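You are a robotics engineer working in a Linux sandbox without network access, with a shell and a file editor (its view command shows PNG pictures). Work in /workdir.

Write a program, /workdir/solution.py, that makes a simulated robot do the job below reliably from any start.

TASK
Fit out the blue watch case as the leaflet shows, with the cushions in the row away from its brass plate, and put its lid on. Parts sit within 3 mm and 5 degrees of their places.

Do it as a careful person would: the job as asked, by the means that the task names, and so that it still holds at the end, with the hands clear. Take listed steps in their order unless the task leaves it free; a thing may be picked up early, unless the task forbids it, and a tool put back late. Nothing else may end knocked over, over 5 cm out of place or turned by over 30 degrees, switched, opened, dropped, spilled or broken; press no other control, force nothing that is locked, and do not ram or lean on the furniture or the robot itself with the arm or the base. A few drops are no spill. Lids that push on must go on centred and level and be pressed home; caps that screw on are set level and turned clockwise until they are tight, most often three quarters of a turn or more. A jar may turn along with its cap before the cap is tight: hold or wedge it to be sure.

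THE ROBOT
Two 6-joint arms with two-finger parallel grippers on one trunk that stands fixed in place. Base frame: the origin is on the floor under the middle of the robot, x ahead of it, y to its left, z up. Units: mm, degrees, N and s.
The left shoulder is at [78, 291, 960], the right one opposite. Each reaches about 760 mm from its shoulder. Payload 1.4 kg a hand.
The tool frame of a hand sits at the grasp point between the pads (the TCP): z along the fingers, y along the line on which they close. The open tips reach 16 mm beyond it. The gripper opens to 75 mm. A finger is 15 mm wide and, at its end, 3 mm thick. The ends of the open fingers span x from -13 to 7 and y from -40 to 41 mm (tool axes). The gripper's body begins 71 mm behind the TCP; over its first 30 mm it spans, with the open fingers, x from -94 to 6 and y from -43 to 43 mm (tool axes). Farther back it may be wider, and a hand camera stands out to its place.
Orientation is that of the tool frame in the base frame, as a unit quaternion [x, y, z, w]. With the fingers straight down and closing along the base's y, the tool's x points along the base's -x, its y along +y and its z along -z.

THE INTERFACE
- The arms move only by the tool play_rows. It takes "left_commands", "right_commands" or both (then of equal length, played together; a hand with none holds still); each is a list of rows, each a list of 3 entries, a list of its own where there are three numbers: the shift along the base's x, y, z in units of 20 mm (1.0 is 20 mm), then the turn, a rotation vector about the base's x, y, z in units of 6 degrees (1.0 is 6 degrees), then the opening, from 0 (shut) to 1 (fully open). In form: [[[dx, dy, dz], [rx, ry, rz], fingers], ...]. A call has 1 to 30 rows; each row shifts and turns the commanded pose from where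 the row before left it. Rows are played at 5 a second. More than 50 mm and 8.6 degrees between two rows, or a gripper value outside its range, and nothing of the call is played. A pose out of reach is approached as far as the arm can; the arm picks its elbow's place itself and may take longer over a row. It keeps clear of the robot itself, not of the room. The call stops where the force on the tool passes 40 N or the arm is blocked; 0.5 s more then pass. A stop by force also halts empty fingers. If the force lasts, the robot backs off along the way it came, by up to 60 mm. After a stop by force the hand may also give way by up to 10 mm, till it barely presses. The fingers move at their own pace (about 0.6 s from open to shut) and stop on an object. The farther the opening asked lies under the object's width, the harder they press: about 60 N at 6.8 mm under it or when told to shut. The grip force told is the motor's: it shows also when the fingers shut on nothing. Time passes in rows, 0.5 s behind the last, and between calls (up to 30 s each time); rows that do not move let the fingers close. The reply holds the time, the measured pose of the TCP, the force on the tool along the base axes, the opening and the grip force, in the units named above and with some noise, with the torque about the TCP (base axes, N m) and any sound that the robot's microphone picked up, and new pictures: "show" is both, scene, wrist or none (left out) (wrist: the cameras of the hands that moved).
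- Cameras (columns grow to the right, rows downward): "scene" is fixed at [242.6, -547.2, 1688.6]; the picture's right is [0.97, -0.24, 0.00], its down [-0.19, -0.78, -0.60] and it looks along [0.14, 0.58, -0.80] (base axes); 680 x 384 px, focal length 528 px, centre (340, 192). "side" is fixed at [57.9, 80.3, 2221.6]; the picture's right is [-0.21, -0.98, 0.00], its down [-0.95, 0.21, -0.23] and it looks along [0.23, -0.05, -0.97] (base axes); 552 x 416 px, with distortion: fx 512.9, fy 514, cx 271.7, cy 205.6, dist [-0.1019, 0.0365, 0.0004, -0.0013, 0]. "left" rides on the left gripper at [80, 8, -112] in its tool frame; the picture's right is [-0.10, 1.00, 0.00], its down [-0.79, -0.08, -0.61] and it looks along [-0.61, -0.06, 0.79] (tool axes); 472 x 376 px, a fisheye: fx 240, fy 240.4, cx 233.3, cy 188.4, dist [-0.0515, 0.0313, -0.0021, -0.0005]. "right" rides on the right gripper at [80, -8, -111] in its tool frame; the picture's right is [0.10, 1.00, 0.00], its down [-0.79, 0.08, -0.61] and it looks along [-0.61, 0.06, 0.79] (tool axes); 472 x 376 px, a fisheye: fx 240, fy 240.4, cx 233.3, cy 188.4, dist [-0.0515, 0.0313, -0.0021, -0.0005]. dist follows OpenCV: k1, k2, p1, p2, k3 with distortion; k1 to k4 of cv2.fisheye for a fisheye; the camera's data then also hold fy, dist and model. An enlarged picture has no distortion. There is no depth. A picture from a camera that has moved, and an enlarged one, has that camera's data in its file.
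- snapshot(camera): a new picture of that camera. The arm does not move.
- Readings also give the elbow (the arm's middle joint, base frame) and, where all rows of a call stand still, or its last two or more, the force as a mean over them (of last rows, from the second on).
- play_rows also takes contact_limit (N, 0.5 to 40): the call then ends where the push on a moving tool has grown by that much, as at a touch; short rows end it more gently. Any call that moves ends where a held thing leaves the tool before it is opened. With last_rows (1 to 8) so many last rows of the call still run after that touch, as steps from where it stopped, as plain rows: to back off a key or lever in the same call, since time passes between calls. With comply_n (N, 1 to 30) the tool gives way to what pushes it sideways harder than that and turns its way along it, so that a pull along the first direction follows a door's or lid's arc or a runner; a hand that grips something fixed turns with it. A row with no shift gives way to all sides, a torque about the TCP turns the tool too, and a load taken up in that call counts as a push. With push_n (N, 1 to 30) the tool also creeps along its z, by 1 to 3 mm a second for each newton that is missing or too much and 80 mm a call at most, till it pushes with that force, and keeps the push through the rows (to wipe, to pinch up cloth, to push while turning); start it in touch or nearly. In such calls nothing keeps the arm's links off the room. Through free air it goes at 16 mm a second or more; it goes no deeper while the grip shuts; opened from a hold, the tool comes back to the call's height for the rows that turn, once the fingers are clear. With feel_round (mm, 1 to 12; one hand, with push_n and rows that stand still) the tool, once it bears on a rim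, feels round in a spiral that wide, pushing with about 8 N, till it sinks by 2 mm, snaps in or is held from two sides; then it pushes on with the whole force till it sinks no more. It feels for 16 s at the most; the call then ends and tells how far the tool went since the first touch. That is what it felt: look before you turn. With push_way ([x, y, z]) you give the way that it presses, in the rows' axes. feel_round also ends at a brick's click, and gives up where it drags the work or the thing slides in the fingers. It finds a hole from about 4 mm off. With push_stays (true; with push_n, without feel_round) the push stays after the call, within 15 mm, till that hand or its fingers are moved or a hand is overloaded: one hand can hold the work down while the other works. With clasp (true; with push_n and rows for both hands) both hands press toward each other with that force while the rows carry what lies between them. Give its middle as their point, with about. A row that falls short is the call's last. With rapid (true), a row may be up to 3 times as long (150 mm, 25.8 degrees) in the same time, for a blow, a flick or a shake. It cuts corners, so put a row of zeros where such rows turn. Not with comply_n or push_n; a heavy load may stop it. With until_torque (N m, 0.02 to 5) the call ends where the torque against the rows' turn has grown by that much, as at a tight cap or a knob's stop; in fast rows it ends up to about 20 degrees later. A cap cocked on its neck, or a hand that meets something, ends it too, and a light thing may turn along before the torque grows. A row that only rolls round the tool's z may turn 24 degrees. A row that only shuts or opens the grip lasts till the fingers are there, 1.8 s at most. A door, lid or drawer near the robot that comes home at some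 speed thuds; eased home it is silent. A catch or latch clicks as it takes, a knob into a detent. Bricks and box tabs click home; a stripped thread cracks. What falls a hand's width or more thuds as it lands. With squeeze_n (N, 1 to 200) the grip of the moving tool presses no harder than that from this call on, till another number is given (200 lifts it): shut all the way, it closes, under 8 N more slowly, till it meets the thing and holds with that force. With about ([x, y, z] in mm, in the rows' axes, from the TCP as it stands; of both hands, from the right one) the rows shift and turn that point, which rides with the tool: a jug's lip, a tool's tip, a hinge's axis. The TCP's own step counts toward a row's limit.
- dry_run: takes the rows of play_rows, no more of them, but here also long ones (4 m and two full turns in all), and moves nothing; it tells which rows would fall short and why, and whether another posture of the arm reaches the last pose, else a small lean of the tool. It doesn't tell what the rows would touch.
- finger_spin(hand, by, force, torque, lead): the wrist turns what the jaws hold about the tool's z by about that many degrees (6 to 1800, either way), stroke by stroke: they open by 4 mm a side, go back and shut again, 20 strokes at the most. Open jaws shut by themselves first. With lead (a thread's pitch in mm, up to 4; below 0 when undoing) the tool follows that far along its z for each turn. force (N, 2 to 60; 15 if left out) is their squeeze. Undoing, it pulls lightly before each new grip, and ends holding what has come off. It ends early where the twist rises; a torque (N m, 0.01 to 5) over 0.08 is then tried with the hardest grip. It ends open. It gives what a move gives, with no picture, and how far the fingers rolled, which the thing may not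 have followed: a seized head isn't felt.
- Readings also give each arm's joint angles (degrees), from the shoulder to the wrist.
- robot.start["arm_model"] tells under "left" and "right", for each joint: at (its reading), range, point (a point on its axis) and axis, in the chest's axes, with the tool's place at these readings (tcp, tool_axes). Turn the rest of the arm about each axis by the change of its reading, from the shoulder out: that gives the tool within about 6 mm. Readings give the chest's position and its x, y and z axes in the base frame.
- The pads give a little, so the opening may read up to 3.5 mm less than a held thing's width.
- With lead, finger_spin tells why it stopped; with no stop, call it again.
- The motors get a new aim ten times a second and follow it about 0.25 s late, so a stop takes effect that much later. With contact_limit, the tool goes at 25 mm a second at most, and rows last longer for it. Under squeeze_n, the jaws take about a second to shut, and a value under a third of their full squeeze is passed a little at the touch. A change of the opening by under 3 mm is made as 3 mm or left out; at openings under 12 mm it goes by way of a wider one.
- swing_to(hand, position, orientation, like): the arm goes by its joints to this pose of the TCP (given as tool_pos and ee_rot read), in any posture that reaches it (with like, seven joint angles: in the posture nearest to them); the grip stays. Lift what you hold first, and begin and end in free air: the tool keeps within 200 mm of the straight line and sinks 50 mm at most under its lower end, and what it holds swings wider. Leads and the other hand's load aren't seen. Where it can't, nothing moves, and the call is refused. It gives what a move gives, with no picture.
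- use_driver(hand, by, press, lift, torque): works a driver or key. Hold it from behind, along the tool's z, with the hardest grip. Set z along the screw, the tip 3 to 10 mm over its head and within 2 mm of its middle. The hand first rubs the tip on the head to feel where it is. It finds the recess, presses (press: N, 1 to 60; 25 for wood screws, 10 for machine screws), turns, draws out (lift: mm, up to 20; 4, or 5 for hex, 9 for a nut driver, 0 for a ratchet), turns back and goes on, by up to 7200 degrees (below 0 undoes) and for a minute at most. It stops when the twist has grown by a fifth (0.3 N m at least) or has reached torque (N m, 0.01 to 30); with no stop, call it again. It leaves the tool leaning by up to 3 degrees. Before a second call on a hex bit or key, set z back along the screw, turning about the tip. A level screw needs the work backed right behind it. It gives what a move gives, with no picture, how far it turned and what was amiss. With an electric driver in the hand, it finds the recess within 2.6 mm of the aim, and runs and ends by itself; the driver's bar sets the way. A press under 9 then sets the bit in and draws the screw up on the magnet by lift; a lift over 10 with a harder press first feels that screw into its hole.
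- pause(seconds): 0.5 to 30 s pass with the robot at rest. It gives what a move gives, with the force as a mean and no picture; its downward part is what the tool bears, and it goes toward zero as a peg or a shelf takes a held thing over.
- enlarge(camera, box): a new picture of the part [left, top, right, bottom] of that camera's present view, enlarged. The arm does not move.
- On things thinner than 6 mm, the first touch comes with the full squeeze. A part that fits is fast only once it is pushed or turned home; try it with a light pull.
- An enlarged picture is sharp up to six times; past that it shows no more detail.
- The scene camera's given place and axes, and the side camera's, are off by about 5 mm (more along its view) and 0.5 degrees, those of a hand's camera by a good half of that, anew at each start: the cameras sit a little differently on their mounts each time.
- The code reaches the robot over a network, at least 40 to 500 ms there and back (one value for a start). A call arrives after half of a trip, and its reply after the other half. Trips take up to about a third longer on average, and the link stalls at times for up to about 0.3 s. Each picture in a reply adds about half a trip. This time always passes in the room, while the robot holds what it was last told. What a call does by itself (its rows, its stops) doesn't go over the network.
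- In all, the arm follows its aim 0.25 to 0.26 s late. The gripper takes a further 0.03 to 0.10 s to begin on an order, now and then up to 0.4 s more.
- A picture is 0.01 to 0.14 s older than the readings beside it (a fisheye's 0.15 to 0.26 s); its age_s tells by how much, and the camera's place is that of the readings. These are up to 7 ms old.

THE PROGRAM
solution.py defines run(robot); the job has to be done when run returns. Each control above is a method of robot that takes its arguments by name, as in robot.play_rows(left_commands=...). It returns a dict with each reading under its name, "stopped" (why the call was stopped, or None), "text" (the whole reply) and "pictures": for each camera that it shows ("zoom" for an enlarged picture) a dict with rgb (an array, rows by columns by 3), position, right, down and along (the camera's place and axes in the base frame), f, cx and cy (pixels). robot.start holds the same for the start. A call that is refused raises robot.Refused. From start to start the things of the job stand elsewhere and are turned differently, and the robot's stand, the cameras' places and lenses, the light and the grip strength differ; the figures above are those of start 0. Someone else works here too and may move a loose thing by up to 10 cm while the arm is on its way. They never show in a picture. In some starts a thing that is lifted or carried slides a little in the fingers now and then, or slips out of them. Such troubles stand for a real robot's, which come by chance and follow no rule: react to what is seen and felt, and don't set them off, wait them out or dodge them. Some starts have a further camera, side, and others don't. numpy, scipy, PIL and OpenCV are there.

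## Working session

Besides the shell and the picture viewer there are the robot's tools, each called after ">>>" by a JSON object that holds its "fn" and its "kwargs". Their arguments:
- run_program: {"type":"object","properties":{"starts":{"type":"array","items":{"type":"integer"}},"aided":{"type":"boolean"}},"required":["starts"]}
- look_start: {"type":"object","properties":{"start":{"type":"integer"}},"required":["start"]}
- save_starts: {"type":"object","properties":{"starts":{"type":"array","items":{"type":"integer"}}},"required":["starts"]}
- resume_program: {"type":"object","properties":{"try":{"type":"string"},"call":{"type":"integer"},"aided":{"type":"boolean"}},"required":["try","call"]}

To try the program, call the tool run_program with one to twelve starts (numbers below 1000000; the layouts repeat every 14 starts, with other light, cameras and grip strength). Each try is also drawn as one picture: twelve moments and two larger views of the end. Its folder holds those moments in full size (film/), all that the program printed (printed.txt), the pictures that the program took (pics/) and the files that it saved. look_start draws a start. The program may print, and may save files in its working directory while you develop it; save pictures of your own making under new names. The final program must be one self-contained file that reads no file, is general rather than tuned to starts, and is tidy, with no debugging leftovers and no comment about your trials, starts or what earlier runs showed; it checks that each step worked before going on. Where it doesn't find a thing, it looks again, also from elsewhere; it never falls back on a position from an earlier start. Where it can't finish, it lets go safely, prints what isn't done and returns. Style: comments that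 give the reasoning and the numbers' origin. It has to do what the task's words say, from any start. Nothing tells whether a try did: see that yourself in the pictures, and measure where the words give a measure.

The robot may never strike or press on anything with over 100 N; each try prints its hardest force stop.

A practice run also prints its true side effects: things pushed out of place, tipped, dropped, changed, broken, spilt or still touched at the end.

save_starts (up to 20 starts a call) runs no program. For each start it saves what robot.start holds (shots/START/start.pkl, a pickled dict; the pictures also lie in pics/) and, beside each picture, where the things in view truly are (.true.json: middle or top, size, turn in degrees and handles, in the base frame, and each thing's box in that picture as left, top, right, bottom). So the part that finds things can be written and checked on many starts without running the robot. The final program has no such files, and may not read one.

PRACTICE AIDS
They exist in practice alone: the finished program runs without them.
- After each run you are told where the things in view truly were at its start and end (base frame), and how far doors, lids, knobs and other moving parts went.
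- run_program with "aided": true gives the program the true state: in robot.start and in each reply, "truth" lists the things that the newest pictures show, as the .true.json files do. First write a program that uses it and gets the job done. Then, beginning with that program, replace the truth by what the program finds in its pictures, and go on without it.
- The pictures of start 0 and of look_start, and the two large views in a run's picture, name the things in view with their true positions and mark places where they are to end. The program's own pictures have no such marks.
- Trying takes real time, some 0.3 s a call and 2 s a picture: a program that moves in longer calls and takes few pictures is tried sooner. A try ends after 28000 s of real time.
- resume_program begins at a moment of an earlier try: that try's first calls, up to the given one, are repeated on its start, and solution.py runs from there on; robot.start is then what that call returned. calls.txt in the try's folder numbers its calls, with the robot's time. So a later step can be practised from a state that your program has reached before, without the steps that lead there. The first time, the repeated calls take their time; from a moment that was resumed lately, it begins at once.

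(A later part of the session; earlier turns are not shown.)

```bash
cd /workdir && cat src/vis.py src/world.py
```

```text
from shapes import *
# ------------------------------------------------------------------------------------------------
# Seeing: the edges of the shapes are matched to colour steps in a hand camera's picture
# ------------------------------------------------------------------------------------------------

# Colours are compared as logarithms, so that exposure and colour cast drop out of a step. The
# features are brightness and two hues; hue counts for more, as shadows change brightness.
TO_FEATURES = np.array([[1 / 3, 1 / 3, 1 / 3], [1.2, 0, -1.2], [-1.0, 2.0, -1.0]], np.float32).T
LIT = 0.3       # faces whose normal points up by more than this count as level
DARK = 12.0     # added before the logarithm, or the grain would swamp the hue of dark pixels


def features(rgb):
    return np.log(np.asarray(rgb, np.float32) + DARK) @ TO_FEATURES


def expected_colour(paint, normals):
    """The light comes from above: upright faces are less than half as bright as level ones."""
    shade = np.where(normals[:, 2] > LIT, 1.0, 0.46)
    return features(np.array(list(COLOURS.values()))[paint] * shade[:, None])


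def sample(image, uv):
    uv = np.asarray(uv, np.float32)
    return cv2.remap(image, uv[..., 0], uv[..., 1], cv2.INTER_LINEAR, borderMode=cv2.BORDER_REPLICATE)


def camera_pose(data):
    axes = np.array([data['right'], data['down'], data['along']]).T
    return pose(data['position'], Rotation.from_matrix(axes).as_matrix())


class Picture:
    """A fisheye picture, and the hand whose camera took it."""

    def __init__(self, data, hand):
        self.hand = hand
        self.rgb = np.asarray(data['rgb'], np.float32)
        self.size = np.array(self.rgb.shape[1::-1])
        self.focal = np.array([data['f'], data['fy']])
        self.middle = np.array([data['cx'], data['cy']]) - 0.5      # counted from the first pixel's middle
        self.lens = np.r_[data['dist'][::-1], 1]

    @property
    def camera(self):
        return self.hand.T @ self.hand.mount

    def pixels(self, points):
        """Where points of the base frame show, and whether they are in the picture at all."""
        local = apply(inv(self.camera), points)
        off = norm(local[..., :2]) + 1e-9
        angle = np.arctan2(off, local[..., 2])
        uv = self.middle + self.focal * local[..., :2] * (angle * np.polyval(self.lens, angle ** 2) / off)[..., None]
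        in_circle = angle < 1.0     # the lens's image circle ends at about 60 degrees
        return uv, in_circle & (uv > 3).all(-1) & (uv < self.size - 4).all(-1)

    def rays(self, uv):
        xy = (uv - self.middle) / self.focal
        angle = radius = norm(xy) + 1e-9
        for _ in range(6):
            angle = radius / np.polyval(self.lens, angle ** 2)
        return np.c_[xy * (np.sin(angle) / radius)[:, None], np.cos(angle)] @ self.camera[:3, :3].T


def cast(eye, rays, bodies):
    """What each ray meets first: how far off, which body (-1 for none), its paint and its normal."""
    depth = (TABLE_Z + MAT - 0.01 - eye[2]) / np.minimum(rays[:, 2], -1e-3)
    owner, paint, normal = np.full(len(rays), -1), np.zeros(len(rays), int), np.tile(UP, (len(rays), 1))
    for index, body in enumerate(bodies):
        T = body.T
        origin, ways = apply(inv(T), eye), rays @ T[:3, :3]
        for solid in body.shape.solids:
            to = solid.centre - origin
            tangent = to @ to - solid.radius ** 2
            near = np.flatnonzero(ways @ to > (np.sqrt(tangent) if tangent > 0 else -np.inf))
            if not len(near):
                continue
            rate = ways[near] @ solid.planes[:, :3].T
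            t = -(solid.planes[:, :3] @ origin + solid.planes[:, 3]) / np.where(abs(rate) < 1e-9, 1e-9, rate)
            entries = np.where(rate <= -1e-9, t, -np.inf)
            enter, leave = entries.max(1), np.where(rate > -1e-9, t, np.inf).min(1)
            hit = (enter < leave) & (enter > 0) & (enter < depth[near])
            found = near[hit]
            depth[found], owner[found], paint[found] = enter[hit], index, solid.paint
            normal[found] = solid.planes[entries[hit].argmax(1), :3] @ T[:3, :3].T
    return depth, owner, paint, normal


def edge_points(picture, body):
    """Points on those edges of a body that could show, with their directions and how crisp they are."""
    edges, T = body.shape.edges, body.T
    eye = apply(inv(T), picture.camera[:3, 3])
    facing = np.einsum('ekj,ej->ek', edges[:, 2:], eye - edges[:, 0]) > 0
    outline = facing[:, 0] != facing[:, 1]
    crease = dot(edges[:, 2], edges[:, 3]) < 0.75
    lit = edges[:, 2:] @ T[2, :3] > LIT         # on a rounded face the light fades about here
    chosen = outline | facing.all(1) & (crease | (lit[:, 0] != lit[:, 1]))
    a, b = edges[chosen, 0], edges[chosen, 1]
    length = np.arccos(np.clip(dot(unit(a - eye), unit(b - eye)), -1, 1)) * picture.focal[0]
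    ends = np.cumsum(length)
    at = np.arange(1.0, ends[-1], np.clip(ends[-1] / 80, 2.5, 5))       # every few pixels
    which = np.searchsorted(ends, at)
    X = b[which] + ((ends[which] - at) / length[which])[:, None] * (a - b)[which]
    return apply(T, X), unit(b - a)[which] @ T[:3, :3].T, np.where(outline | crease, 1, 0.3)[chosen][which]


class Lines:
    """Short search lines across the visible edges of the matched bodies."""

    def __init__(self, picture, bodies, matched):
        self.picture = picture
        parts = [edge_points(picture, body) for body in matched]
        owner = np.repeat([bodies.index(body) for body in matched], [len(part[0]) for part in parts])
        X, way, crisp = map(np.concatenate, zip(*parts))
        X[:, 2] = np.where(abs(X[:, 2] - TABLE_Z) < MAT, TABLE_Z + MAT, X[:, 2])
        uv, inside = picture.pixels(X)
        owner, X, way, crisp, uv = (each[inside] for each in (owner, X, way, crisp, uv))
        slope = np.stack([picture.pixels(X + 0.05 * axis)[0] - uv for axis in np.eye(3)], 2) / 0.05
        along = unit(np.einsum('nij,nj->ni', slope, way))
        across = along[:, ::-1] * [1, -1]

        # Five rays for each point: is it hidden, what lies on its two sides, is another edge close by?
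        eye, offsets = picture.camera[:3, 3], np.array([-2.4, -0.4, 0, 0.4, 2.4])
        spots = uv[:, None] + offsets[:, None] * across[:, None]
        depth, met, paint, normal = cast(eye, picture.rays(spots.reshape(-1, 2)), bodies)
        depth, met = depth.reshape(-1, 5), met.reshape(-1, 5)
        colour = expected_colour(paint, normal).reshape(-1, 5, 3)
        own = norm(colour[:, 3] - colour[:, 1])
        other = norm(colour[:, 0] - colour[:, 1]) + norm(colour[:, 4] - colour[:, 3])
        keep = ((depth[:, 2] > norm(X - eye) - 0.4) & (met[:, [1, 3]] == owner[:, None]).any(1)
                & (own > 0.12) & (norm(colour[:, 4] - colour[:, 0]) > 0.12))
        self.owner, self.X, self.uv = owner[keep], X[keep], uv[keep]
        self.along, self.across = along[keep], across[keep]
        self.colour, self.bare = colour[keep][:, [0, 4]], met[keep][:, [0, 4]] < 0
        self.gradient = np.einsum('ni,nij->nj', across, slope)[keep]
        self.clean = (crisp * np.minimum(own / 0.5, 1) / (1 + (2.0 * other / (own + 0.1)) ** 2))[keep]

    def jacobian(self, T):
        """Pixels across each edge for a twist of its points about the origin of T."""
        return np.c_[self.gradient, np.cross(self.X - T[:3, 3], self.gradient) * np.pi / 180]

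    def scan(self, reach):
        """Score each pixel along the lines: does the colour step there as it should at that edge?"""
        self.reach = int(reach) + 2
        steps = np.arange(-self.reach - 3, self.reach + 4.0)
        spots = self.uv[:, None] + steps[:, None] * self.across[:, None]
        rgb = np.mean([sample(self.picture.rgb, spots + k * self.along[:, None]) for k in (-1.6, -0.8, 0, 0.8, 1.6)], 0)
        step = gaussian_filter1d(features(rgb), 1.0, axis=1, order=1)[:, 3:-3] * 3.3
        size = norm(step)
        self.score = np.zeros(size.shape)
        for ground in ('mat', 'wood', 'paper'):     # what no shape covers is one of these
            sides = np.where(self.bare[..., None], features(COLOURS[ground]), self.colour)
            wanted = sides[:, 1] - sides[:, 0]
            along = np.maximum(dot(step, unit(wanted)[:, None]), 0)
            full = np.clip(0.45 * norm(wanted), 0.12, 0.4)[:, None]
            self.score = np.maximum(self.score, along / (size + 0.02) * np.minimum(along / full, 1))
        # A step's place is taken from the plain pixel values, in which the blur is symmetric.
        # Where only the hue should step, shadows would mislead, so the hue alone counts.
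        wanted = self.colour[:, 1] - self.colour[:, 0]
        hue = dot(gaussian_filter1d(features(rgb)[..., 1:], 1.0, axis=1, order=1), wanted[:, None, 1:])
        by_hue = (abs(wanted[:, :1]) < 0.2) & (norm(wanted[:, 1:])[:, None] > 0.25)
        plain = np.where(by_hue, abs(hue) * 100, norm(gaussian_filter1d(rgb, 0.8, axis=1, order=1)))
        left, mid, right = plain[:, 2:-4], plain[:, 3:-3], plain[:, 4:-2]
        self.peak = (mid > left) & (mid >= right)
        self.place = steps[3:-3] + np.clip(0.5 * (left - right) / np.minimum(left - 2 * mid + right, -1e-6), -0.5, 0.5)

    def nearest(self, shift, spread):
        """For each line the best step near the given shift: its place and its score."""
        worth = self.peak * self.score * np.exp(-0.5 * ((self.place - shift[:, None]) / spread) ** 2)
        best, rows = worth.argmax(1), np.arange(len(worth))
        return self.place[rows, best], self.score[rows, best] * (worth[rows, best] > 0.02)

    def search(self, J, rng):
        """The unknowns (of unit spread) that put most edges on steps, by sampling ever more narrowly."""
        some = rng.permutation(len(J))[:300]
        score, J = self.score[some], J[some]
        mean = best = np.zeros(J.shape[1])
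        cover, starts = np.eye(J.shape[1]) * 1.5, np.arange(len(J)) * score.shape[1]
        for _ in range(6):
            width = np.sqrt(np.mean(dot(J @ cover, J)))
            soft = gaussian_filter1d(score, np.clip(0.2 * width, 0.6, 3.0), axis=1, mode='constant')
            soft[:, [0, -1]] = 0
            soft /= max(np.percentile(soft.max(1), 80), 1e-3)
            trial = np.vstack([best, rng.multivariate_normal(mean, cover, 200 * J.shape[1])])
            index = np.clip(np.rint(trial @ J.T).astype(int) + self.reach, 0, score.shape[1] - 1)
            merit = soft.ravel()[index + starts].mean(1) - 0.004 * dot(trial, trial)
            elite = trial[np.argsort(-merit)[:25]]
            best, mean = elite[0], elite[:12].mean(0)
            cover = 1.3 * np.cov(elite.T) + 0.03 * cover
        return best
from vis import *
from kin import *
# ------------------------------------------------------------------------------------------------
# The world: one Kalman filter holds where every thing is and how each hand's readings err
# ------------------------------------------------------------------------------------------------


class Node:
    """Something with a pose on its parent. Its unknowns are a twist along the parent's axes."""

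    def __init__(self, kind, local=None, parent=None, unknowns=6):
        self.kind, self.shape = kind, SHAPES.get(kind)
        self.local, self.parent = local, parent
        self.unknowns, self.slot = unknowns, slice(0, 0)
        self.sightings, self.last_seen = 0, None

    @property
    def T(self):
        return self.local if self.parent is None else self.parent.T @ self.local

    def line(self):
        """Itself and everything that it rides on."""
        return [self] + (self.parent.line() if self.parent else [])

    def basis(self):
        """The twist along the base's axes that each unknown causes."""
        return np.kron(np.eye(2), self.parent.T[:3, :3]) if self.parent else np.eye(6)

    def correct(self, change):
        self.local = nudged(self.local, change)


class Hand(Node):
    """Where a hand truly is: its reading plus an error that is learnt from its camera's pictures."""

    # Spreads of the error's parts, from the robot's description: a rest that changes from posture to
    # posture, the six joints' zeros, sag in four joints, the camera's mount, the arm's foot.
    REST = np.array([1.2] * 3 + [0.4] * 3)
    SPREADS = np.r_[REST, 0.5, 1, 1, 2, 2, 2, 1, 1, 2, 2, [3] * 3, [1] * 3, [3] * 3]

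    def __init__(self, side, read, camera):
        super().__init__(side, read, unknowns=len(self.SPREADS))
        self.mount, self.error = inv(read) @ camera, np.zeros(self.unknowns)
        self.jaws = Node('jaws', np.eye(4), self)
        self.fingers = [Node(kind, np.eye(4), self.jaws, 0) for kind in ('finger -', 'finger +')]
        self.palm = Node('palm', np.eye(4), self.jaws, 0)
        self.set_reading(read)

    def effects(self, read):
        """For readings: the twist of the tool that each unknown causes."""
        points, axes = (np.stack(np.broadcast_arrays(*each), -2) for each in posture(self.kind, read)[:2])
        joints = np.concatenate([np.cross(axes, read[..., None, :3, 3] - points) * np.pi / 180, axes], -1)
        load = dot(np.cross(apply(read, np.array([[-44, 0, -110]])) - points, -UP), axes) / 300     # the hand's weight
        mount = np.swapaxes(np.kron(np.eye(2), read[..., :3, :3]), -1, -2)
        shifts = np.broadcast_to(np.eye(6), mount.shape)
        parts = [shifts, joints, (joints * load[..., None])[..., 1:5, :], mount, shifts[..., :3, :]]
        return np.swapaxes(np.concatenate(parts, -2), -1, -2)

    def set_reading(self, read):
        self.read, self.effect = read, self.effects(read)
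        self.correct(0)

    def set_gap(self, gap):
        self.gap = gap
        for finger, side in zip(self.fingers, both(1)):
            finger.local = pose([0, side * gap / 2, 0])

    def basis(self):
        return self.effect

    def correct(self, change):
        self.error = self.error + change
        self.local = nudged(self.read, self.effect @ self.error)

    def reading_for(self, jaws, rounds=3):
        """What the arm has to read for its jaws to be at those poses."""
        read = wanted = jaws @ inv(self.jaws.local)
        for _ in range(rounds):
            read = nudged(wanted, -self.effects(read) @ self.error)
        return read

    def spare(self, jaws):
        """The reach that is left at those poses of the jaws. Only near cases are worked out exactly."""
        spare = posture(self.kind, jaws)[2]
        near = (spare > -20) & (spare < 60)
        if near.any():
            spare[near] = posture(self.kind, self.reading_for(jaws[near], 1))[2]
        return spare


class World:
    def __init__(self, hands, things):
        self.hands, self.things = hands, things
        self.nodes = hands + [hand.jaws for hand in hands] + things
        ends = np.cumsum([node.unknowns for node in self.nodes])
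        for node, end in zip(self.nodes, ends):
            node.slot = slice(end - node.unknowns, end)
        self.cover = np.eye(ends[-1]) * 1e-4
        for hand in hands:
            self.loosen(hand, Hand.SPREADS)
            self.loosen(hand.jaws, [3] * 3 + [0.3] * 3)     # the camera sits this far off its given place
        self.rng = np.random.default_rng(0)

    def known(self):
        return [thing for thing in self.things if all(node.local is not None for node in thing.line())]

    def family(self, node):
        """The node and the things that ride on it."""
        return [thing for thing in self.known() if node in thing.line()]

    def bodies(self, hand):
        return self.known() + hand.fingers + [hand.palm]

    def loosen(self, node, spreads):
        """Make a node less sure: by one spread for each unknown, or along each of some twists."""
        twists = np.diag(spreads) if np.ndim(spreads) == 1 else spreads
        self.cover[node.slot, node.slot] += twists.T @ twists

    def set(self, thing, T, parent, spreads):
        """Put a thing at a pose, on a new parent, and forget what was known of it."""
        thing.parent, thing.local = parent, T if parent is None else inv(parent.T) @ T
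        self.cover[thing.slot] = self.cover[:, thing.slot] = 0
        self.loosen(thing, np.maximum(spreads, 0.01))

    @staticmethod
    def forget(thing):
        thing.last_seen, thing.parent, thing.local, thing.sightings = thing.T, None, None, 0

    def tie(self, thing, picture):
        """A thing that was placed by a picture shares that hand's error, sliding on the table along its ray."""
        hand, at = picture.hand, thing.T[:3, 3]
        ray, effect = at - picture.camera[:3, 3], hand.basis()
        shift = effect[:3] + np.cross(effect[3:].T, at - hand.T[:3, 3]).T * np.pi / 180
        twist = np.vstack([shift - np.outer(ray / ray[2], shift[2]), np.outer(UP, effect[5])])
        link = np.eye(len(self.cover))
        link[thing.slot, hand.slot] = twist
        self.cover = link @ self.cover @ link.T

    def moved(self, hand, read):
        """A new reading. The rest of the hand's error is a new one after some 150 mm of travel."""
        way = twist_to(hand.read, read)
        kept = np.exp(-(norm(way[:3]) + 3 * norm(way[3:])) / 150)
        rest = slice(hand.slot.start, hand.slot.start + 6)
        self.cover[rest] *= kept
        self.cover[:, rest] *= kept
        self.cover[rest, rest] += np.diag((1 - kept ** 2) * Hand.REST ** 2)
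        hand.error = hand.error * np.r_[[kept] * 6, np.ones(hand.unknowns - 6)]
        hand.set_reading(read)

    def save(self):
        return self.cover.copy(), [dict(vars(node)) for node in self.nodes]

    def restore(self, saved):
        self.cover = saved[0].copy()
        for node, state in zip(self.nodes, saved[1]):
            vars(node).update(state)

    def jacobian(self, lines, bodies):
        """Pixels across each line for every unknown: what carries the body, less what carries the camera."""
        J = np.zeros((len(lines.X), len(self.cover)))
        for node in self.nodes:
            sign = np.array([node in body.line() for body in bodies])[lines.owner] - 1.0 * (node is lines.picture.hand)
            if sign.any():
                J[:, node.slot] = sign[:, None] * lines.jacobian(node.T) @ node.basis()
        return J

    def fit(self, picture, matched):
        """Bring the edges of these bodies onto the picture; the filter shares out the corrections."""
        bodies, root = self.bodies(picture.hand), np.linalg.cholesky(self.cover)
        total, information, narrowing = np.zeros(len(root)), np.eye(len(root)), 1.0
        for stage in range(4):
            lines = Lines(picture, bodies, matched)
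            if len(lines.X) < 8:
                break
            J = self.jacobian(lines, bodies) @ root
            width = narrowing * np.percentile(norm(J), 80)
            if stage < 2 and width > 1.0:
                # Too unsure to take the nearest steps: search the six ways in which it is most unsure.
                lines.scan(min(3 * width, 50))
                ways = np.linalg.svd(J, full_matrices=False)[2][:6].T * narrowing
                step = ways @ lines.search(J @ ways, self.rng)
                narrowing = 0.25
            else:
                lines.scan(4)
                step, information = self.refine(lines, bodies, J, -total)
                narrowing = 0.0
            total += step
            for node in self.nodes:
                if node.local is not None:
                    node.correct((root @ step)[node.slot])
            if narrowing == 0 and abs(J @ step).max() < 0.7:
                break
        self.cover = root @ np.linalg.solve(information, root.T)

    @staticmethod
    def refine(lines, bodies, J, prior):
        """Robust least squares. A body that mostly misses its steps is not there, and gets no say."""
        step = np.zeros(len(prior))
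        trust = np.array([0.2 if body.unknowns == 0 else 1.0 for body in bodies])   # the fingers' shape is rough
        for spread in (2.0, 1.5, 1.2, 1.2):
            place, score = lines.nearest(J @ step, spread)
            weight = score * lines.clean / (1 + ((place - J @ step) / (0.5 * spread)) ** 2)
            held, offered = (np.bincount(lines.owner, w, len(bodies)) for w in (weight, lines.clean))
            # Errors along one body's edges are alike, so more than 80 points tell no more.
            say = trust * np.clip(held / (offered + 1e-9) / 0.3, 0, 1) ** 2 / (1 + held / 80)
            weight *= say[lines.owner] / 0.5 ** 2       # a step is placed to half a pixel
            information = J.T @ (J * weight[:, None]) + np.eye(len(prior))
            step = np.linalg.solve(information, J.T @ (weight * place) + prior)
        return step, information

    def match(self, picture, matched):
        """The share of these bodies' visible edge points that lie on fitting steps, and their number."""
        lines = Lines(picture, self.bodies(picture.hand), matched)
        if len(lines.X) < 8:
            return 0.0, 0.0
        lines.scan(2)
        place, score = lines.nearest(np.zeros(len(lines.X)), 1.2)
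        return np.average((score > 0.25) & (abs(place) < 1.2), weights=lines.clean), lines.clean.sum()
```

```bash
cd /workdir && cat src/find.py src/fall.py
```

```text
from world import *
# ------------------------------------------------------------------------------------------------
# Finding a thing whose place is unknown: colour proposes places, the edges decide
# ------------------------------------------------------------------------------------------------

CELL = 3.0      # mm, of the plan view
PLAN = np.stack(np.meshgrid(np.arange(150, 960, CELL), np.arange(-560, 720, CELL), indexing='ij'), 2)
SYMMETRY = {'pad': 90, 'coffer': 90, 'holder': 360}     # the others look alike after half a turn
SMALL = ('cushion', 'roll', 'pad', 'coffer')
FOUND, SURE = 0.65, 0.8     # shares of fitting edges; a wrong pose mostly gives under 0.5


def on_plan(picture, image, height):
    """An image laid out on the level plane at that height above the table."""
    uv, inside = picture.pixels(np.dstack([PLAN, np.full(PLAN.shape[:2], TABLE_Z + height)]))
    return sample(image, uv), inside


class Colours:
    """A picture's colours, balanced on the cutting mat, and which of its pixels show the hand."""

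    def __init__(self, picture):
        self.picture, hand = picture, picture.hand
        uv = np.stack(np.meshgrid(*map(np.arange, picture.size // 2)), 2) * 2.0
        owner = cast(picture.camera[:3, 3], picture.rays(uv.reshape(-1, 2)), hand.fingers + [hand.palm])[1]
        self.free = cv2.resize((owner < 0).reshape(uv.shape[:2]).astype(np.float32), tuple(picture.size))
        smooth = cv2.GaussianBlur(picture.rgb, (0, 0), 0.7)
        seen, inside = on_plan(picture, np.dstack([smooth, self.free]), 0)
        table = seen[inside & (seen[..., 3] > 0.5) & (PLAN[..., 0] > 280) & (PLAN[..., 0] < 700), :3]
        mat = np.array(COLOURS['mat'], float)
        for _ in range(8):      # the commonest colour near the mat's
            weight = np.exp(-0.5 * norm((features(table) - features(mat)) / [0.25, 0.12, 0.06]) ** 2)
            mat = (weight @ table + mat) / (weight.sum() + 1)
        self.features = features(smooth * (COLOURS['mat'] / mat))
        ground = sum(np.exp(-0.5 * norm((self.features - features(COLOURS[paint])) / spread) ** 2)
                     for paint, spread in (('mat', [0.3, 0.06, 0.04]), ('wood', [0.3, 0.12, 0.08])))
        seen, inside = on_plan(picture, np.dstack([ground, self.free]), 0)
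        self.ground = (inside & (seen > [0.4, 0.5]).all(2)).astype(np.float32)

    def likeness(self, paint, seen=None):
        """From 0 to 1: could the pixels show that paint, in shade or light, in glare or blurred with the mat?"""
        seen = self.features if seen is None else seen
        top = np.array(COLOURS[PAINTS[paint]], float)
        misses = [norm((seen - look) / np.r_[0.25, [0.07 + 0.2 * norm(look[1:])] * 2])
                  for look in features([0.46 * top, 0.7 * top, top, top + 50, 0.6 * top + 35])]
        return np.exp(-0.5 * np.min(misses, 0) ** 2).astype(np.float32)

    def shown(self, family):
        """The share of these things that lies in the picture and is not behind the hand."""
        spread = np.array(corners(*[(0.1, 0.3, 0.5, 0.7, 0.9)] * 3))
        points = [apply(thing.T, thing.shape.low + spread * (thing.shape.high - thing.shape.low)) for thing in family]
        uv, inside = self.picture.pixels(np.array(points))
        return np.mean(sample(self.free, uv) * inside)

    def agreement(self, world, family):
        """How well the pixels that these things should cover have their colours."""
        picture, bodies = self.picture, world.bodies(self.picture.hand)
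        uv = picture.pixels(np.vstack([apply(thing.T, thing.shape.points) for thing in family]))[0]
        uv = world.rng.uniform(*np.clip([uv.min(0), uv.max(0)], 0, picture.size - 1), (500, 2))
        _, owner, paint, _ = cast(picture.camera[:3, 3], picture.rays(uv), bodies)
        own = np.isin(owner, [bodies.index(thing) for thing in family])
        seen = sample(self.features, uv[None])[0]
        return sum(self.likeness(p, seen[own & (paint == p)]).sum() for p in set(paint[own])) / (own.sum() + 1)

    def plate_side(self, world, case):
        """A vector toward the side of the case that shows the brass plate, or away from a side that is plain blue."""
        eye, found = self.picture.camera[:3, 3], np.zeros(3)
        for side in both(1):
            points = apply(case.T, corners((-14, 0, 14), (side * 67.5,), (13, 16, 19)))
            rays, outward = unit(points - eye), side * case.T[:3, 1]
            uv, inside = self.picture.pixels(points)
            shown = inside & (rays @ outward < -0.25)
            shown &= cast(eye, rays, world.bodies(self.picture.hand))[0] > norm(points - eye) - 2
            brass, blue = (self.likeness(PAINTS.index(paint), sample(self.features, uv[None])[0]) for paint in ('brass', 'blue'))
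            found += outward * np.mean(shown * (brass - blue / 2))
        return found


def proposals(colours, family, turns):
    """Likely places (x, y, yaw) of a family that now stands at the origin, by its colours from above."""
    points = np.vstack([apply(thing.T, thing.shape.points) for thing in family])
    half = int(norm(points[:, :2]).max() / CELL) + 6
    grid = np.stack(np.meshgrid(*[np.arange(-3 * half - 1, 3 * half + 2) * CELL / 3] * 2, indexing='ij'), 2)
    eye = UP * 20000
    spots = np.dstack([grid, np.full(grid.shape[:2], TABLE_Z + 20)]).reshape(-1, 3)
    paints = cast(eye, unit(spots - eye), family)[2].reshape(grid.shape[:2])
    window = maximum_filter(paints > 0, 29)
    contrast, filled = np.zeros((2, len(turns)) + PLAN.shape[:2], np.float32)

    def matched(plan, kernel, yaw):
        turned = cv2.warpAffine(kernel, cv2.getRotationMatrix2D((3 * half + 1,) * 2, yaw, 1), kernel.shape)
        coarse = cv2.resize(turned, (2 * half + 1,) * 2, interpolation=cv2.INTER_AREA) * 9
        return cv2.filter2D(plan, -1, coarse, borderType=cv2.BORDER_CONSTANT)

    for paint in np.unique(paints[paints > 0]):
        # A painted solid is seen with its sides, so it is looked for somewhat under its top.
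        highest = max((apply(thing.T, solid.points)[:, 2] for thing in family for solid in thing.shape.solids
                       if solid.paint == paint), key=np.max)
        plan, inside = on_plan(colours.picture, np.dstack([colours.likeness(paint), colours.free]),
                               0.7 * highest.max() + 0.3 * highest.min() - TABLE_Z)
        plan = np.where(inside & (plan[..., 1] > 0.5), plan[..., 0], 0.2)     # what is hidden may be either
        painted = paints == paint
        around = window & ~maximum_filter(painted, 9)
        for k, yaw in enumerate(turns):
            filled[k] += matched(plan, painted / np.count_nonzero(paints), yaw)
            if PAINTS[paint] != 'grey':     # which is too like the mat to stand out
                contrast[k] += matched(plan, painted / painted.sum() - around / around.sum(), yaw)
    score = contrast * filled ** 2
    best = score.max(0) * (cv2.blur(colours.ground, (2 * half + 15,) * 2) > 0.15)      # on the table only
    best *= norm(PLAN - colours.picture.camera[:2, 3]) < 480        # farther off, a cushion is under 20 pixels wide
    peaks = np.argwhere((best == maximum_filter(best, 11)) & (best > max(0.02, 0.15 * best.max())))
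    return [(*PLAN[i, j], turns[score[:, i, j].argmax()]) for i, j in sorted(peaks, key=lambda at: -best[tuple(at)])]


def level(shift, turn):
    """Spreads for a thing that rests on something level."""
    return np.array([shift, shift, 0.1, 0.1, 0.1, turn])


def find(world, colours, thing):
    """Look for a thing all over the picture, and enter it if it is there."""
    picture, period = colours.picture, SYMMETRY.get(thing.kind, 180)
    before = world.save()
    others = [other.T[:2, 3] for other in world.known() if other.kind == thing.kind]

    def vacant(place):
        return all(norm(place[:2] - other) > 20 for other in others)

    # Of the turns that look alike, those nearest to the last one seen are tried: the case's two ends differ.
    first = 0 if thing.last_seen is None else yaw_of(thing.last_seen) - period / 2
    thing.local = pose(UP * TABLE_Z)
    family, small = world.family(thing), thing.kind in SMALL
    places = list(filter(vacant, proposals(colours, family, first + np.arange(0, period, 10))))
    best, state = FOUND, before
    for x, y, yaw in places[:8]:
        # The colours tell little about a small thing's turn, or which way round the holder stands.
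        for turn in range(0, period, 45 if small else 180):
            world.restore(before)
            world.set(thing, pose([x, y, TABLE_Z], yaw=yaw + turn), None, level(5, 12) if small else level(7, 4))
            world.tie(thing, picture)
            if colours.shown(family) < 0.7:
                continue
            world.fit(picture, family)
            share, count = world.match(picture, family)
            if (share > best and count > (15 if small else 50) and vacant(thing.T[:, 3])
                    and colours.agreement(world, family) > 0.35):
                best, state = share, world.save()
        if best > (FOUND if small else SURE):      # a big thing can half fit when it is laid across itself
            break
    world.restore(state)
    return state is not before
from find import *
# ------------------------------------------------------------------------------------------------
# Finding a thing that has fallen. It may lie anyhow, on the table or on the other things, and
# one picture leaves open how; so several are searched together.
# ------------------------------------------------------------------------------------------------


class Clue:
    """What one picture says of a missing thing: where its colours show and nothing else explains them."""

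    def __init__(self, world, colours, shape):
        self.picture = picture = colours.picture
        self.eye = picture.camera[:3, 3]
        rays = picture.rays(np.stack(np.meshgrid(*map(np.arange, picture.size)), 2).reshape(-1, 2))
        depth, _, paint, _ = cast(self.eye, rays, world.bodies(picture.hand))
        self.behind = (self.eye + rays * depth[:, None]).reshape(picture.rgb.shape)
        self.depth, paint = depth.reshape(colours.free.shape), paint.reshape(colours.free.shape)
        explained = np.max([maximum_filter(paint == p, 5) * colours.likeness(p) for p in np.unique(paint)]
                           + [(paint == 0) * colours.likeness(PAINTS.index('wood'))], 0)
        self.gain = np.zeros((len(PAINTS),) + paint.shape, np.float32)
        for p in {solid.paint for solid in shape.solids}:
            like = colours.likeness(p)
            self.gain[p] = (like - np.maximum(explained, 0.6 - like)) * colours.free

    def cover(self, X, normals, paints):
        """For sets of surface points: about 1 where they hide as many such pixels as the thing does on average."""
        uv, inside = self.picture.pixels(X)
        u, v = np.moveaxis(np.rint(uv).astype(int) * inside[..., None], 2, 0)
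        nearer = (self.eye[2] - TABLE_Z) / (self.eye[2] - X[..., 2])
        area = 4 * np.maximum(dot(normals, unit(self.eye - X)), 0) * nearer ** 2
        return np.mean(area * inside * (norm(X - self.eye) < self.depth[v, u] + 2) * self.gain[paints, v, u], 1)

    def spots(self, paint, near):
        """The points behind the plainest patches of that paint, each with its weight."""
        gain = np.maximum(self.gain[paint], 0) * np.exp(-0.5 * (norm(self.behind - near) / 200) ** 2)
        gain = cv2.GaussianBlur(gain, (0, 0), 8)
        peaks = np.argwhere((gain == maximum_filter(gain, 41)) & (gain > 0.02))
        return [(gain[v, u], self.behind[v, u], self.eye) for v, u in peaks]


class Search:
    """Tries many poses. A good one rests on something, and agrees with the clues of all the pictures."""

    def __init__(self, world, shots, thing):
        self.world, self.thing, self.shots = world, thing, shots
        self.clues = [Clue(world, colours, thing.shape) for colours in shots]
        self.points, self.normals, self.paints = thing.shape.skin(250, world.rng)
        down = unit(np.dstack([PLAN, np.full(PLAN.shape[:2], -1e5)])).reshape(-1, 3)
        self.ground = (1e5 + cast(1e5 * UP, down, world.known())[0] * down[:, 2]).reshape(PLAN.shape[:2])

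    def merit(self, poses):
        X, normals = apply(poses, self.points), self.normals @ np.swapaxes(poses[:, :3, :3], 1, 2)
        cells = np.clip(np.rint((X[..., :2] - PLAN[0, 0]) / CELL).astype(int), 0, np.array(self.ground.shape) - 1)
        above = X[..., 2] - self.ground[cells[..., 0], cells[..., 1]]
        floating, sunk = np.maximum(above.min(1) - 3, 0), np.clip(-above - 1, 0, 8).mean(1)
        return np.mean([clue.cover(X, normals, self.paints) for clue in self.clues], 0) - floating / 50 - sunk / 5

    def spots(self):
        """The three likeliest places, each with the eye that it was seen from."""
        spots, kept = [s for clue in self.clues for s in clue.spots(self.paints[0], self.thing.last_seen[:3, 3])], []
        for _, spot, eye in sorted(spots, key=lambda each: -each[0]):
            if all(norm(spot - other) > 50 for other, _ in kept):
                kept.append((spot, eye))
        return kept[:3]

    def poses(self, spot, eye):
        """The best poses before a spot: many are drawn, and the best of them climb by ever smaller steps."""
        rng, shape = self.world.rng, self.thing.shape
        middles = spot + np.outer(rng.uniform(0, 70, 3000), unit(eye - spot))
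        middles += rng.normal(0, norm(shape.high - shape.low) / 8, (3000, 3)) * [1, 1, 0]
        tilts = rng.normal(size=(3000, 3)) * [1, 1, 0] * rng.choice([10, 30, 90], (3000, 1))
        poses, from_middle = pose(middles, rot(tilts) @ rot(np.outer(rng.uniform(0, 360, 3000), UP))), pose(-shape.centre)
        poses = poses[np.argsort(-self.merit(poses @ from_middle))[:28]]
        for step in np.geomspace(1, 0.15, 12):
            twists = rng.normal(size=(len(poses), 40, 6)) * rng.uniform(0, step, (len(poses), 40, 6))
            twists[:, 0] = 0
            trials = nudged(poses[:, None], twists * np.repeat([9, 35], 3))
            merits = self.merit(trials.reshape(-1, 4, 4) @ from_middle).reshape(trials.shape[:2])
            best = np.argsort(-merits.max(1))[:-2]
            poses = trials[best, merits[best].argmax(1)]
        return poses[self.merit(poses @ from_middle) > 0.1] @ from_middle

    def fitted(self, T):
        """That pose fitted to the edges, and the share of them that fit if at least two pictures show it."""
        world, thing, before = self.world, self.thing, self.world.save()
        for spread in (3, 1.5):
            world.set(thing, T, None, np.repeat([spread, 2 * spread], 3))
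            pictures = [colours.picture for colours in self.shots if colours.shown([thing]) > 0.4]
            for picture in pictures:
                world.fit(picture, [thing])
                world.loosen(thing, [0.5] * 6)      # each picture's own error
            T = thing.T
        matches = np.array([world.match(picture, [thing]) for picture in pictures]).reshape(-1, 2)
        world.restore(before)
        return T, np.average(matches[:, 0], weights=matches[:, 1]) if (matches[:, 1] > 12).sum() > 1 else 0.0


def about_middle(shape, turn):
    return pose(shape.centre, rot(turn)) @ pose(-shape.centre)


def find_fallen(world, shots, thing):
    search = Search(world, shots, thing)
    out = []
    for spot in search.spots():
        for start in search.poses(*spot):
            for flip in (0, 180):
                T, share = search.fitted(start @ about_middle(thing.shape, [flip, 0, 0]))
                out.append((share, search.merit(start[None])[0], search.merit(T[None])[0], T))
    return out
```

```bash
cd /workdir && cat src/plan.py
```

```text
from fall import *
# ------------------------------------------------------------------------------------------------
# Planning: which hand takes a thing how, and where it puts it
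# ------------------------------------------------------------------------------------------------

# The leaflet's steps, in the case's axes: the brass plate is on the side of -y.
CELLS = (-90, -30, 30, 90)
SEATS = ([('long divider', pose([0, 0, FLOOR]))]
         + [('short divider', pose([x, 0, FLOOR], yaw=90)) for x in (-PITCH, 0, PITCH)]
         + [('cushion', pose([x, 30, FLOOR])) for x in CELLS]
         + [('roll', pose([CELLS[0] + x, -30, FLOOR])) for x in (-18.6, 18.6, 0)]
         + [('pad', pose([CELLS[1], -30, FLOOR])), ('coffer', pose([CELLS[3], -30, FLOOR])),
            ('lid', pose([0, 0, SHELL]))])

# These come down tilted toward the dividers, which give way and are lower than the liner: mm on their 55.
DIPS = {'roll': (0, 9), 'pad': (-9, 9), 'coffer': (-9, 9)}

HIGH = 2.5          # a hold of this cost serves to take a part out of the case again
ROUGH = 3           # a hold of this cost only serves to fetch a thing from the end of the arm's reach
# Where the fingertips go on each kind: x, y, z, the headings, the width between the pads, a cost. The
# jaws close across the heading and turn a thing square if that is askew. At heading 0 the camera
# is on the side of -x. Each hold also serves after the turns that leave the thing alike.
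HOLDS = {
    'long divider': [(x, 0, z, (0,), 4, abs(x + 22) / 50) for x, z in
                     ((-90, 9), (-75, 9), (-45, 13.5), (-20, 9), (15, 9), (45, 13.5), (75, 9))],
    'short divider': [(x, 0, 13.5, (0,), 4, abs(x - 30) / 80) for x in (-42, -26, 30, 42)],
    'cushion': [(0, 0, 27, (90,), 44, 0), (0, 0, 27, (0,), 54.5, 0.5), (0, 0, 33, (90,), 44, HIGH),
                (0, 0, 36, (90,), 44, HIGH), (0, 0, 26, (68, 112), 54, ROUGH), (0, 0, 26, both(22), 60, ROUGH)],
    'roll': [(0, 0, 26, (90,), 18, 0), (0, 0, 26, (0,), 55, 0.5), (0, 0, 34, (0,), 55, HIGH),
             (0, 0, 25, (68, 112), 25, ROUGH)],
    'pad': [(0, 0, 27, (0,), 55, 0), (0, 0, 34, (0,), 55, HIGH)],
    'coffer': [(0, 0, 20, (0,), 55, 0)],
    'lid': [(x, 0, 42, (0,), 16, abs(x) / 10) for x in (-10, 0, 10)]
           + [(x, 0, 40, (-22, 0, 22), 22, ROUGH) for x in both(22)],
    'case': [(x, y, 20, (0,), 8.5, abs(x) / 90) for x in CELLS for y in both(62.2)]
            + [(x, y, 20, (90,), 8.5, 1) for x in both(122.2) for y in both(30)],
}
LEANS = (-10, 0, 10, 20, 28, 35, 42, 48, 54, 60, 66)
TIP = 16.0          # from the TCP to the fingertips
DROP = 24.0         # a part let go this far above its seat is still 4 mm deep between the dividers
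HOVER = 45.0        # a hand looks from this far above where it grips or lets go

# The leaflet leans back behind the case; this is the room that it may take, with y away from the robot.
LEAFLET = Shape(Solid(prism([(95, 0), (300, 0), (300, 250), (220, 250)], both(170)) @ rot([0, 0, -90]), 'paper'))


def alike(kind):
    """The turns after which a kind looks the same."""
    return [pose(yaw=yaw) for yaw in range(0, 360, SYMMETRY.get(kind, 180))]


def entering(kind, goal):
    """A part's pose at its seat with the tilt at which it comes down, which takes more reach."""
    return nudged(goal, np.r_[0, 0, 0, np.degrees(np.cross(UP, np.r_[DIPS.get(kind, (0, 0)), 0]) / 55)])


class Grips:
    """All ways to hold a kind: the jaws' poses in its axes, their widths and costs."""

    def __init__(self, kind):
        rows = [(turn @ pose([x, y, z], hand_axes(heading, lean)) @ pose([0, 0, -TIP]), width, lean, cost)
                for x, y, z, headings, width, cost in HOLDS[kind]
                for turn in alike(kind) for heading in headings for lean in LEANS]
        self.local, self.width, lean, cost = map(np.array, zip(*rows))
        self.opening = np.minimum(self.width + np.where(cost == HIGH, 10, 16), 75.0)
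        self.rough = cost == ROUGH
        self.cost = cost + ((lean - 12) / 22) ** 2      # a little lean shows both the thing and its place best
        self.seat_cost = np.where(self.rough, np.inf, self.cost)
        if kind in SMALL:       # with much lean the camera looks along the cell's top, and can't judge how far off it is
            self.seat_cost += (np.maximum(lean - 22, 0) / 12) ** 2
        if kind in ('cushion', 'roll'):     # they have play along the case's x, so the jaws must centre them that way
            self.seat_cost[abs(self.local[:, 0, 1]) < 0.5] = np.inf


GRIPS = {kind: Grips(kind) for kind in HOLDS}


def release(width):
    """The opening at which the jaws let go; under 12 mm they would first open wider."""
    return np.maximum(width + 7, 16)


def hand_points(gap):
    """Points on the hand in the tool's axes. Those on its body and camera lie 6 mm outside them."""
    stations = np.vstack([np.linspace(*FINGER[:2], 9), np.linspace(*FINGER[1:], 7)[1:]])
    fingers = [(x, side * (gap / 2 + y), z) for z, x0, x1, y0, y1 in stations
               for x in (x0, x1) for y in (y0, y1) for side in both(1)]
    body = corners((-100, -60, -20, 16), (-62, -31, 0, 31, 62), (-58, -105))
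    camera = corners((62, 80, 98), (-26, -9, 9, 26), (-94, -112, -130))
    return np.array(fingers + body + camera)


def outline(shape):
    """Points every 10 mm round a shape's footprint, a little above its foot."""
    low, high = shape.low, shape.high
    xs, ys = (np.linspace(low[k], high[k], int((high[k] - low[k]) / 10) + 2) for k in (0, 1))
    return np.array(corners(xs, ys[[0, -1]], (8, 20)) + corners(xs[[0, -1]], ys, (8, 20)))


def clearance(points, obstacles, enough=12.0):
    """The least distance of each set of points from the obstacles, as far as it is under enough."""
    flat = points.reshape(-1, 3)
    least = np.full(len(flat), enough)
    for shape, T in obstacles:
        local = apply(inv(T), flat)
        near = np.flatnonzero(((local > shape.low - enough) & (local < shape.high + enough)).all(1))
        for solid in shape.solids if len(near) else ():
            distance = (local[near] @ solid.planes[:, :3].T + solid.planes[:, 3]).max(1)
            least[near] = np.minimum(least[near], distance)
    return least.reshape(points.shape[:-1]).min(-1)


def reach_cost(hand, jaws, rise=HOVER, least=3):
    """Nothing with 35 mm to spare. A nearly stretched arm swings, and has no room for corrections."""
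    spare = np.minimum(hand.spare(jaws), hand.spare(raised(jaws, rise)))
    return np.where(spare > least, (np.maximum(35 - spare, 0) / 12) ** 2, np.inf)


class Move:
    """One carry: a hand holds a thing by a grip, and takes it to a goal (in the case's axes for a seat)."""

    def __init__(self, cost, hand, thing, grip, goal, seat=None):
        grips = GRIPS[thing.kind]
        self.cost, self.hand, self.thing, self.goal, self.seat = cost, hand, thing, goal, seat
        self.local, self.width, self.opening = grips.local[grip], grips.width[grip], grips.opening[grip]
        self.rough, self.origin, self.attempts = grips.rough[grip], (thing.parent, thing.local), 0


def cheapest(moves):
    return min(moves, key=lambda move: move.cost)


class Planner:
    def __init__(self, world, case):
        self.world, self.case = world, case
        self.leaflet = (LEAFLET, case.T @ pose(yaw=0 if case.T[0, 1] > 0 else 180))
        # The table is known to be there wherever things stood at first, and between them.
        feet = np.vstack([apply(thing.T, outline(thing.shape))[:, :2] for thing in world.known()])
        self.table, self.bounds = ConvexHull(feet).equations, (feet.min(0), feet.max(0))
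        self.doubts = {(hand, kind): np.zeros(len(GRIPS[kind].cost)) for hand in world.hands for kind in GRIPS}

    def doubt(self, move):
        """A grip that has failed costs more from now on, and so do those near it."""
        apart = [norm(twist_to(move.local, local)) for local in GRIPS[move.thing.kind].local]
        self.doubts[move.hand, move.thing.kind] += 1.5 * np.exp(-np.square(apart) / 200)

    def obstacles(self, without=()):
        return [(thing.shape, thing.T) for thing in self.world.known() if thing not in without] + [self.leaflet]

    def on_table(self, points, over=0.0):
        return (points[..., :2] @ self.table[:, :2].T + self.table[:, 2]).max((-1, -2)) < over

    @staticmethod
    def room(jaws, gaps, obstacles):
        """The hand's clearance from the table and the obstacles, at each pose and opening."""
        least = np.zeros(len(jaws))
        for gap in set(gaps):
            points = apply(jaws[gaps == gap], hand_points(gap))
            least[gaps == gap] = np.minimum(clearance(points, obstacles), points[..., 2].min(1) - TABLE_Z)
        return least

    def table_cost(self, hand, kind, T, obstacles, usable=True):
        """For each grip, the cost of taking or leaving a thing that rests at T."""
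        grips = GRIPS[kind]
        jaws = T[..., None, :, :] @ grips.local
        cost = np.where(usable, reach_cost(hand, jaws) + self.doubts[hand, kind], np.inf)
        open_to = np.broadcast_to(grips.opening, cost.shape)
        maybe = np.isfinite(cost)
        room = self.room(jaws[maybe], open_to[maybe], obstacles)
        cost[maybe] += np.where(room > 1.5, np.maximum(6 - room, 0), np.inf)
        return cost

    def drop(self, thing, goal, local, width):
        """How far above a seat the hand must let go, for its fingers to stay off the walls and the other parts."""
        heights = np.arange(0.0, 30)
        jaws = (self.case.T @ pose(np.outer(heights, UP)) @ goal)[:, None] @ local
        gaps = np.broadcast_to(release(width), jaws.shape[:2])
        room = self.room(jaws.reshape(-1, 4, 4), gaps.ravel(), self.obstacles([thing])).reshape(gaps.shape)
        return np.where(room[-1] > 0.5, ((room <= 0.5) * (heights + 1)[:, None]).max(0), np.inf)

    def seat_costs(self, thing, seat):
        """The seat's poses that look alike, and for each hand the cost of each of them with each grip."""
        grips = GRIPS[thing.kind]
        goals = np.array([SEATS[seat][1] @ turn for turn in alike(thing.kind)])
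        costs = {}
        for hand in self.world.hands:
            jaws = (self.case.T @ entering(thing.kind, goals))[:, None] @ grips.local
            costs[hand] = reach_cost(hand, jaws, 55) + grips.seat_cost
            for goal, cost in zip(goals, costs[hand]):
                maybe = np.isfinite(cost)
                if maybe.any():
                    drop = self.drop(thing, goal, grips.local[maybe], grips.width[maybe])
                    cost[maybe] += np.where(drop < DROP, drop / 8, np.inf)
        return goals, costs

    def take_costs(self, thing, without=()):
        obstacles = self.obstacles(without)
        return {hand: self.table_cost(hand, thing.kind, thing.T, obstacles) for hand in self.world.hands}

    def to_seat(self, things, seat):
        """The best first move that brings one of these things to a seat, directly or by way of a free spot."""
        goals, seating = self.seat_costs(things[0], seat)
        taking = {thing: self.take_costs(thing) for thing in things}
        moves = []
        for thing in things:
            for hand, cost in taking[thing].items():
                total = seating[hand] + cost
                goal, grip = np.unravel_index(total.argmin(), total.shape)
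                moves.append(Move(total.min(), hand, thing, grip, goals[goal], seat))
        least = min(cost.min() for cost in seating.values())
        if 'divider' not in things[0].kind and cheapest(moves).cost > least + 3:    # a divider can't stand on its own
            grips = GRIPS[things[0].kind]
            moves += self.to_spot(min(things, key=lambda thing: np.min([*taking[thing].values()] + grips.cost)), seat)
        return cheapest(moves)

    def to_spot(self, thing, seat):
        """For each hand, the best move of a thing to a free spot from which it is easy to seat."""
        seating = {hand: cost.min(0) for hand, cost in self.seat_costs(thing, seat)[1].items()}
        least = np.min([*seating.values()])
        spots, obstacles = self.free_spots(thing), self.obstacles([thing])
        onward = np.min([self.table_cost(hand, thing.kind, spots, obstacles, cost < least + 3) + cost
                         for hand, cost in seating.items()], (0, 2))
        moves = []
        for hand, first in self.take_costs(thing).items():
            first = first + GRIPS[thing.kind].cost
            total = (self.table_cost(hand, thing.kind, spots, obstacles, first < first.min() + 4) + first) / 2
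            # Where no spot will do at once, one that is nearer to the robot is a step forward.
            total += (np.minimum(onward, 15 + spots[:, 0, 3] / 20) + norm(spots[:, :3, 3] - thing.T[:3, 3]) / 400)[:, None] + 2
            if total.size:
                spot, grip = np.unravel_index(total.argmin(), total.shape)
                moves.append(Move(total.min(), hand, thing, grip, spots[spot]))
        return moves

    def make_room(self, thing, others):
        """Moves that take away the one of the other parts that is most in the way of the best grip on a thing."""
        grips = GRIPS[thing.kind]
        cost = np.min([*self.take_costs(thing, others).values()], 0) + grips.cost
        if not others or not np.isfinite(cost).any():
            return []
        points = apply(thing.T @ grips.local[cost.argmin()], hand_points(grips.opening[cost.argmin()]))
        other = min(others, key=lambda other: clearance(points, [(other.shape, other.T)]))
        return self.to_spot(other, [kind for kind, _ in SEATS].index(other.kind))

    def free_spots(self, thing):
        """Level poses on the table, anywhere and close by, with 15 mm of room round the thing."""
        rng = self.world.rng
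        places = np.vstack([rng.uniform(*self.bounds, (3000, 2)), rng.normal(thing.T[:2, 3], 60, (1000, 2))])
        yaws = np.r_[rng.uniform(0, 360, 3000), rng.normal(yaw_of(thing.T), 30, 1000)]
        spots = rng.permutation(pose(np.c_[places, np.full(4000, TABLE_Z)], yaw=yaws))
        spots = spots[self.on_table(apply(spots, 0.6 * thing.shape.points))]
        return spots[clearance(apply(spots, outline(thing.shape)), self.obstacles([thing]), 20) >= 15][:400]

    def case_cost(self, poses, seats):
        """How awkward the remaining seats are to reach, for each pose of the case."""
        total = np.zeros(len(poses))
        for seat in seats:
            kind, place = SEATS[seat]
            grips, costs = GRIPS[kind], []
            racked = [thing for thing in self.world.known() if thing.kind == kind and thing.parent not in (None, self.case)]
            for hand in self.world.hands:
                cost = grips.seat_cost
                if racked:      # a divider goes in as it was taken from the holder
                    cost = cost + self.table_cost(hand, kind, racked[0].T, self.obstacles())
                usable = np.flatnonzero(cost < 12)
                for turn in alike(kind) if racked else alike(kind)[:1]:
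                    jaws = (poses @ entering(kind, place @ turn))[:, None] @ grips.local[usable]
                    costs.append((reach_cost(hand, jaws, 55) + cost[usable]).min(1, initial=np.inf))
            total += np.minimum(np.min(costs, 0), 60 if seat == seats[0] else 15)
        return total

    def case_room(self):
        return clearance(apply(self.case.T, outline(self.case.shape)), self.obstacles(self.world.family(self.case)))

    def shift_case(self, seats):
        """The best slide of the case for the remaining seats; its cost is what it gains, with a minus sign."""
        case, rng = self.case, self.world.rng
        others, rim = self.obstacles(self.world.family(case)), outline(case.shape)
        twists = rng.normal(size=(3000, 6)) * [1, 1, 0, 0, 0, 0.3] * rng.choice([15, 40, 90], (3000, 1))
        keep_off = min(self.case_room(), 8)
        for share in (1, 0.75, 0.5, 0.25):
            points = apply(nudged(case.T, share * twists), rim)
            twists = twists[self.on_table(points, 10) & (clearance(points, others) >= (11 if share == 1 else keep_off - 1))]
        twists = np.vstack([np.zeros(6), twists[:200]])
        poses = nudged(case.T, twists)
        cost = self.case_cost(poses, seats) + (norm(twists[:, :3]) + 3 * abs(twists[:, 5])) / 40
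        cost[0] += 10 * (keep_off < 1)      # it touches something, and would push that along
        moves = []
        for index in np.argsort(cost)[:10]:
            for hand in self.world.hands:
                total = (self.table_cost(hand, 'case', case.T, self.obstacles())
                         + self.table_cost(hand, 'case', poses[index], others) + GRIPS['case'].cost)
                moves.append(Move(cost[index] - cost[0] + total.min() / 3, hand, case, total.argmin(), poses[index]))
        return cheapest(moves)
```

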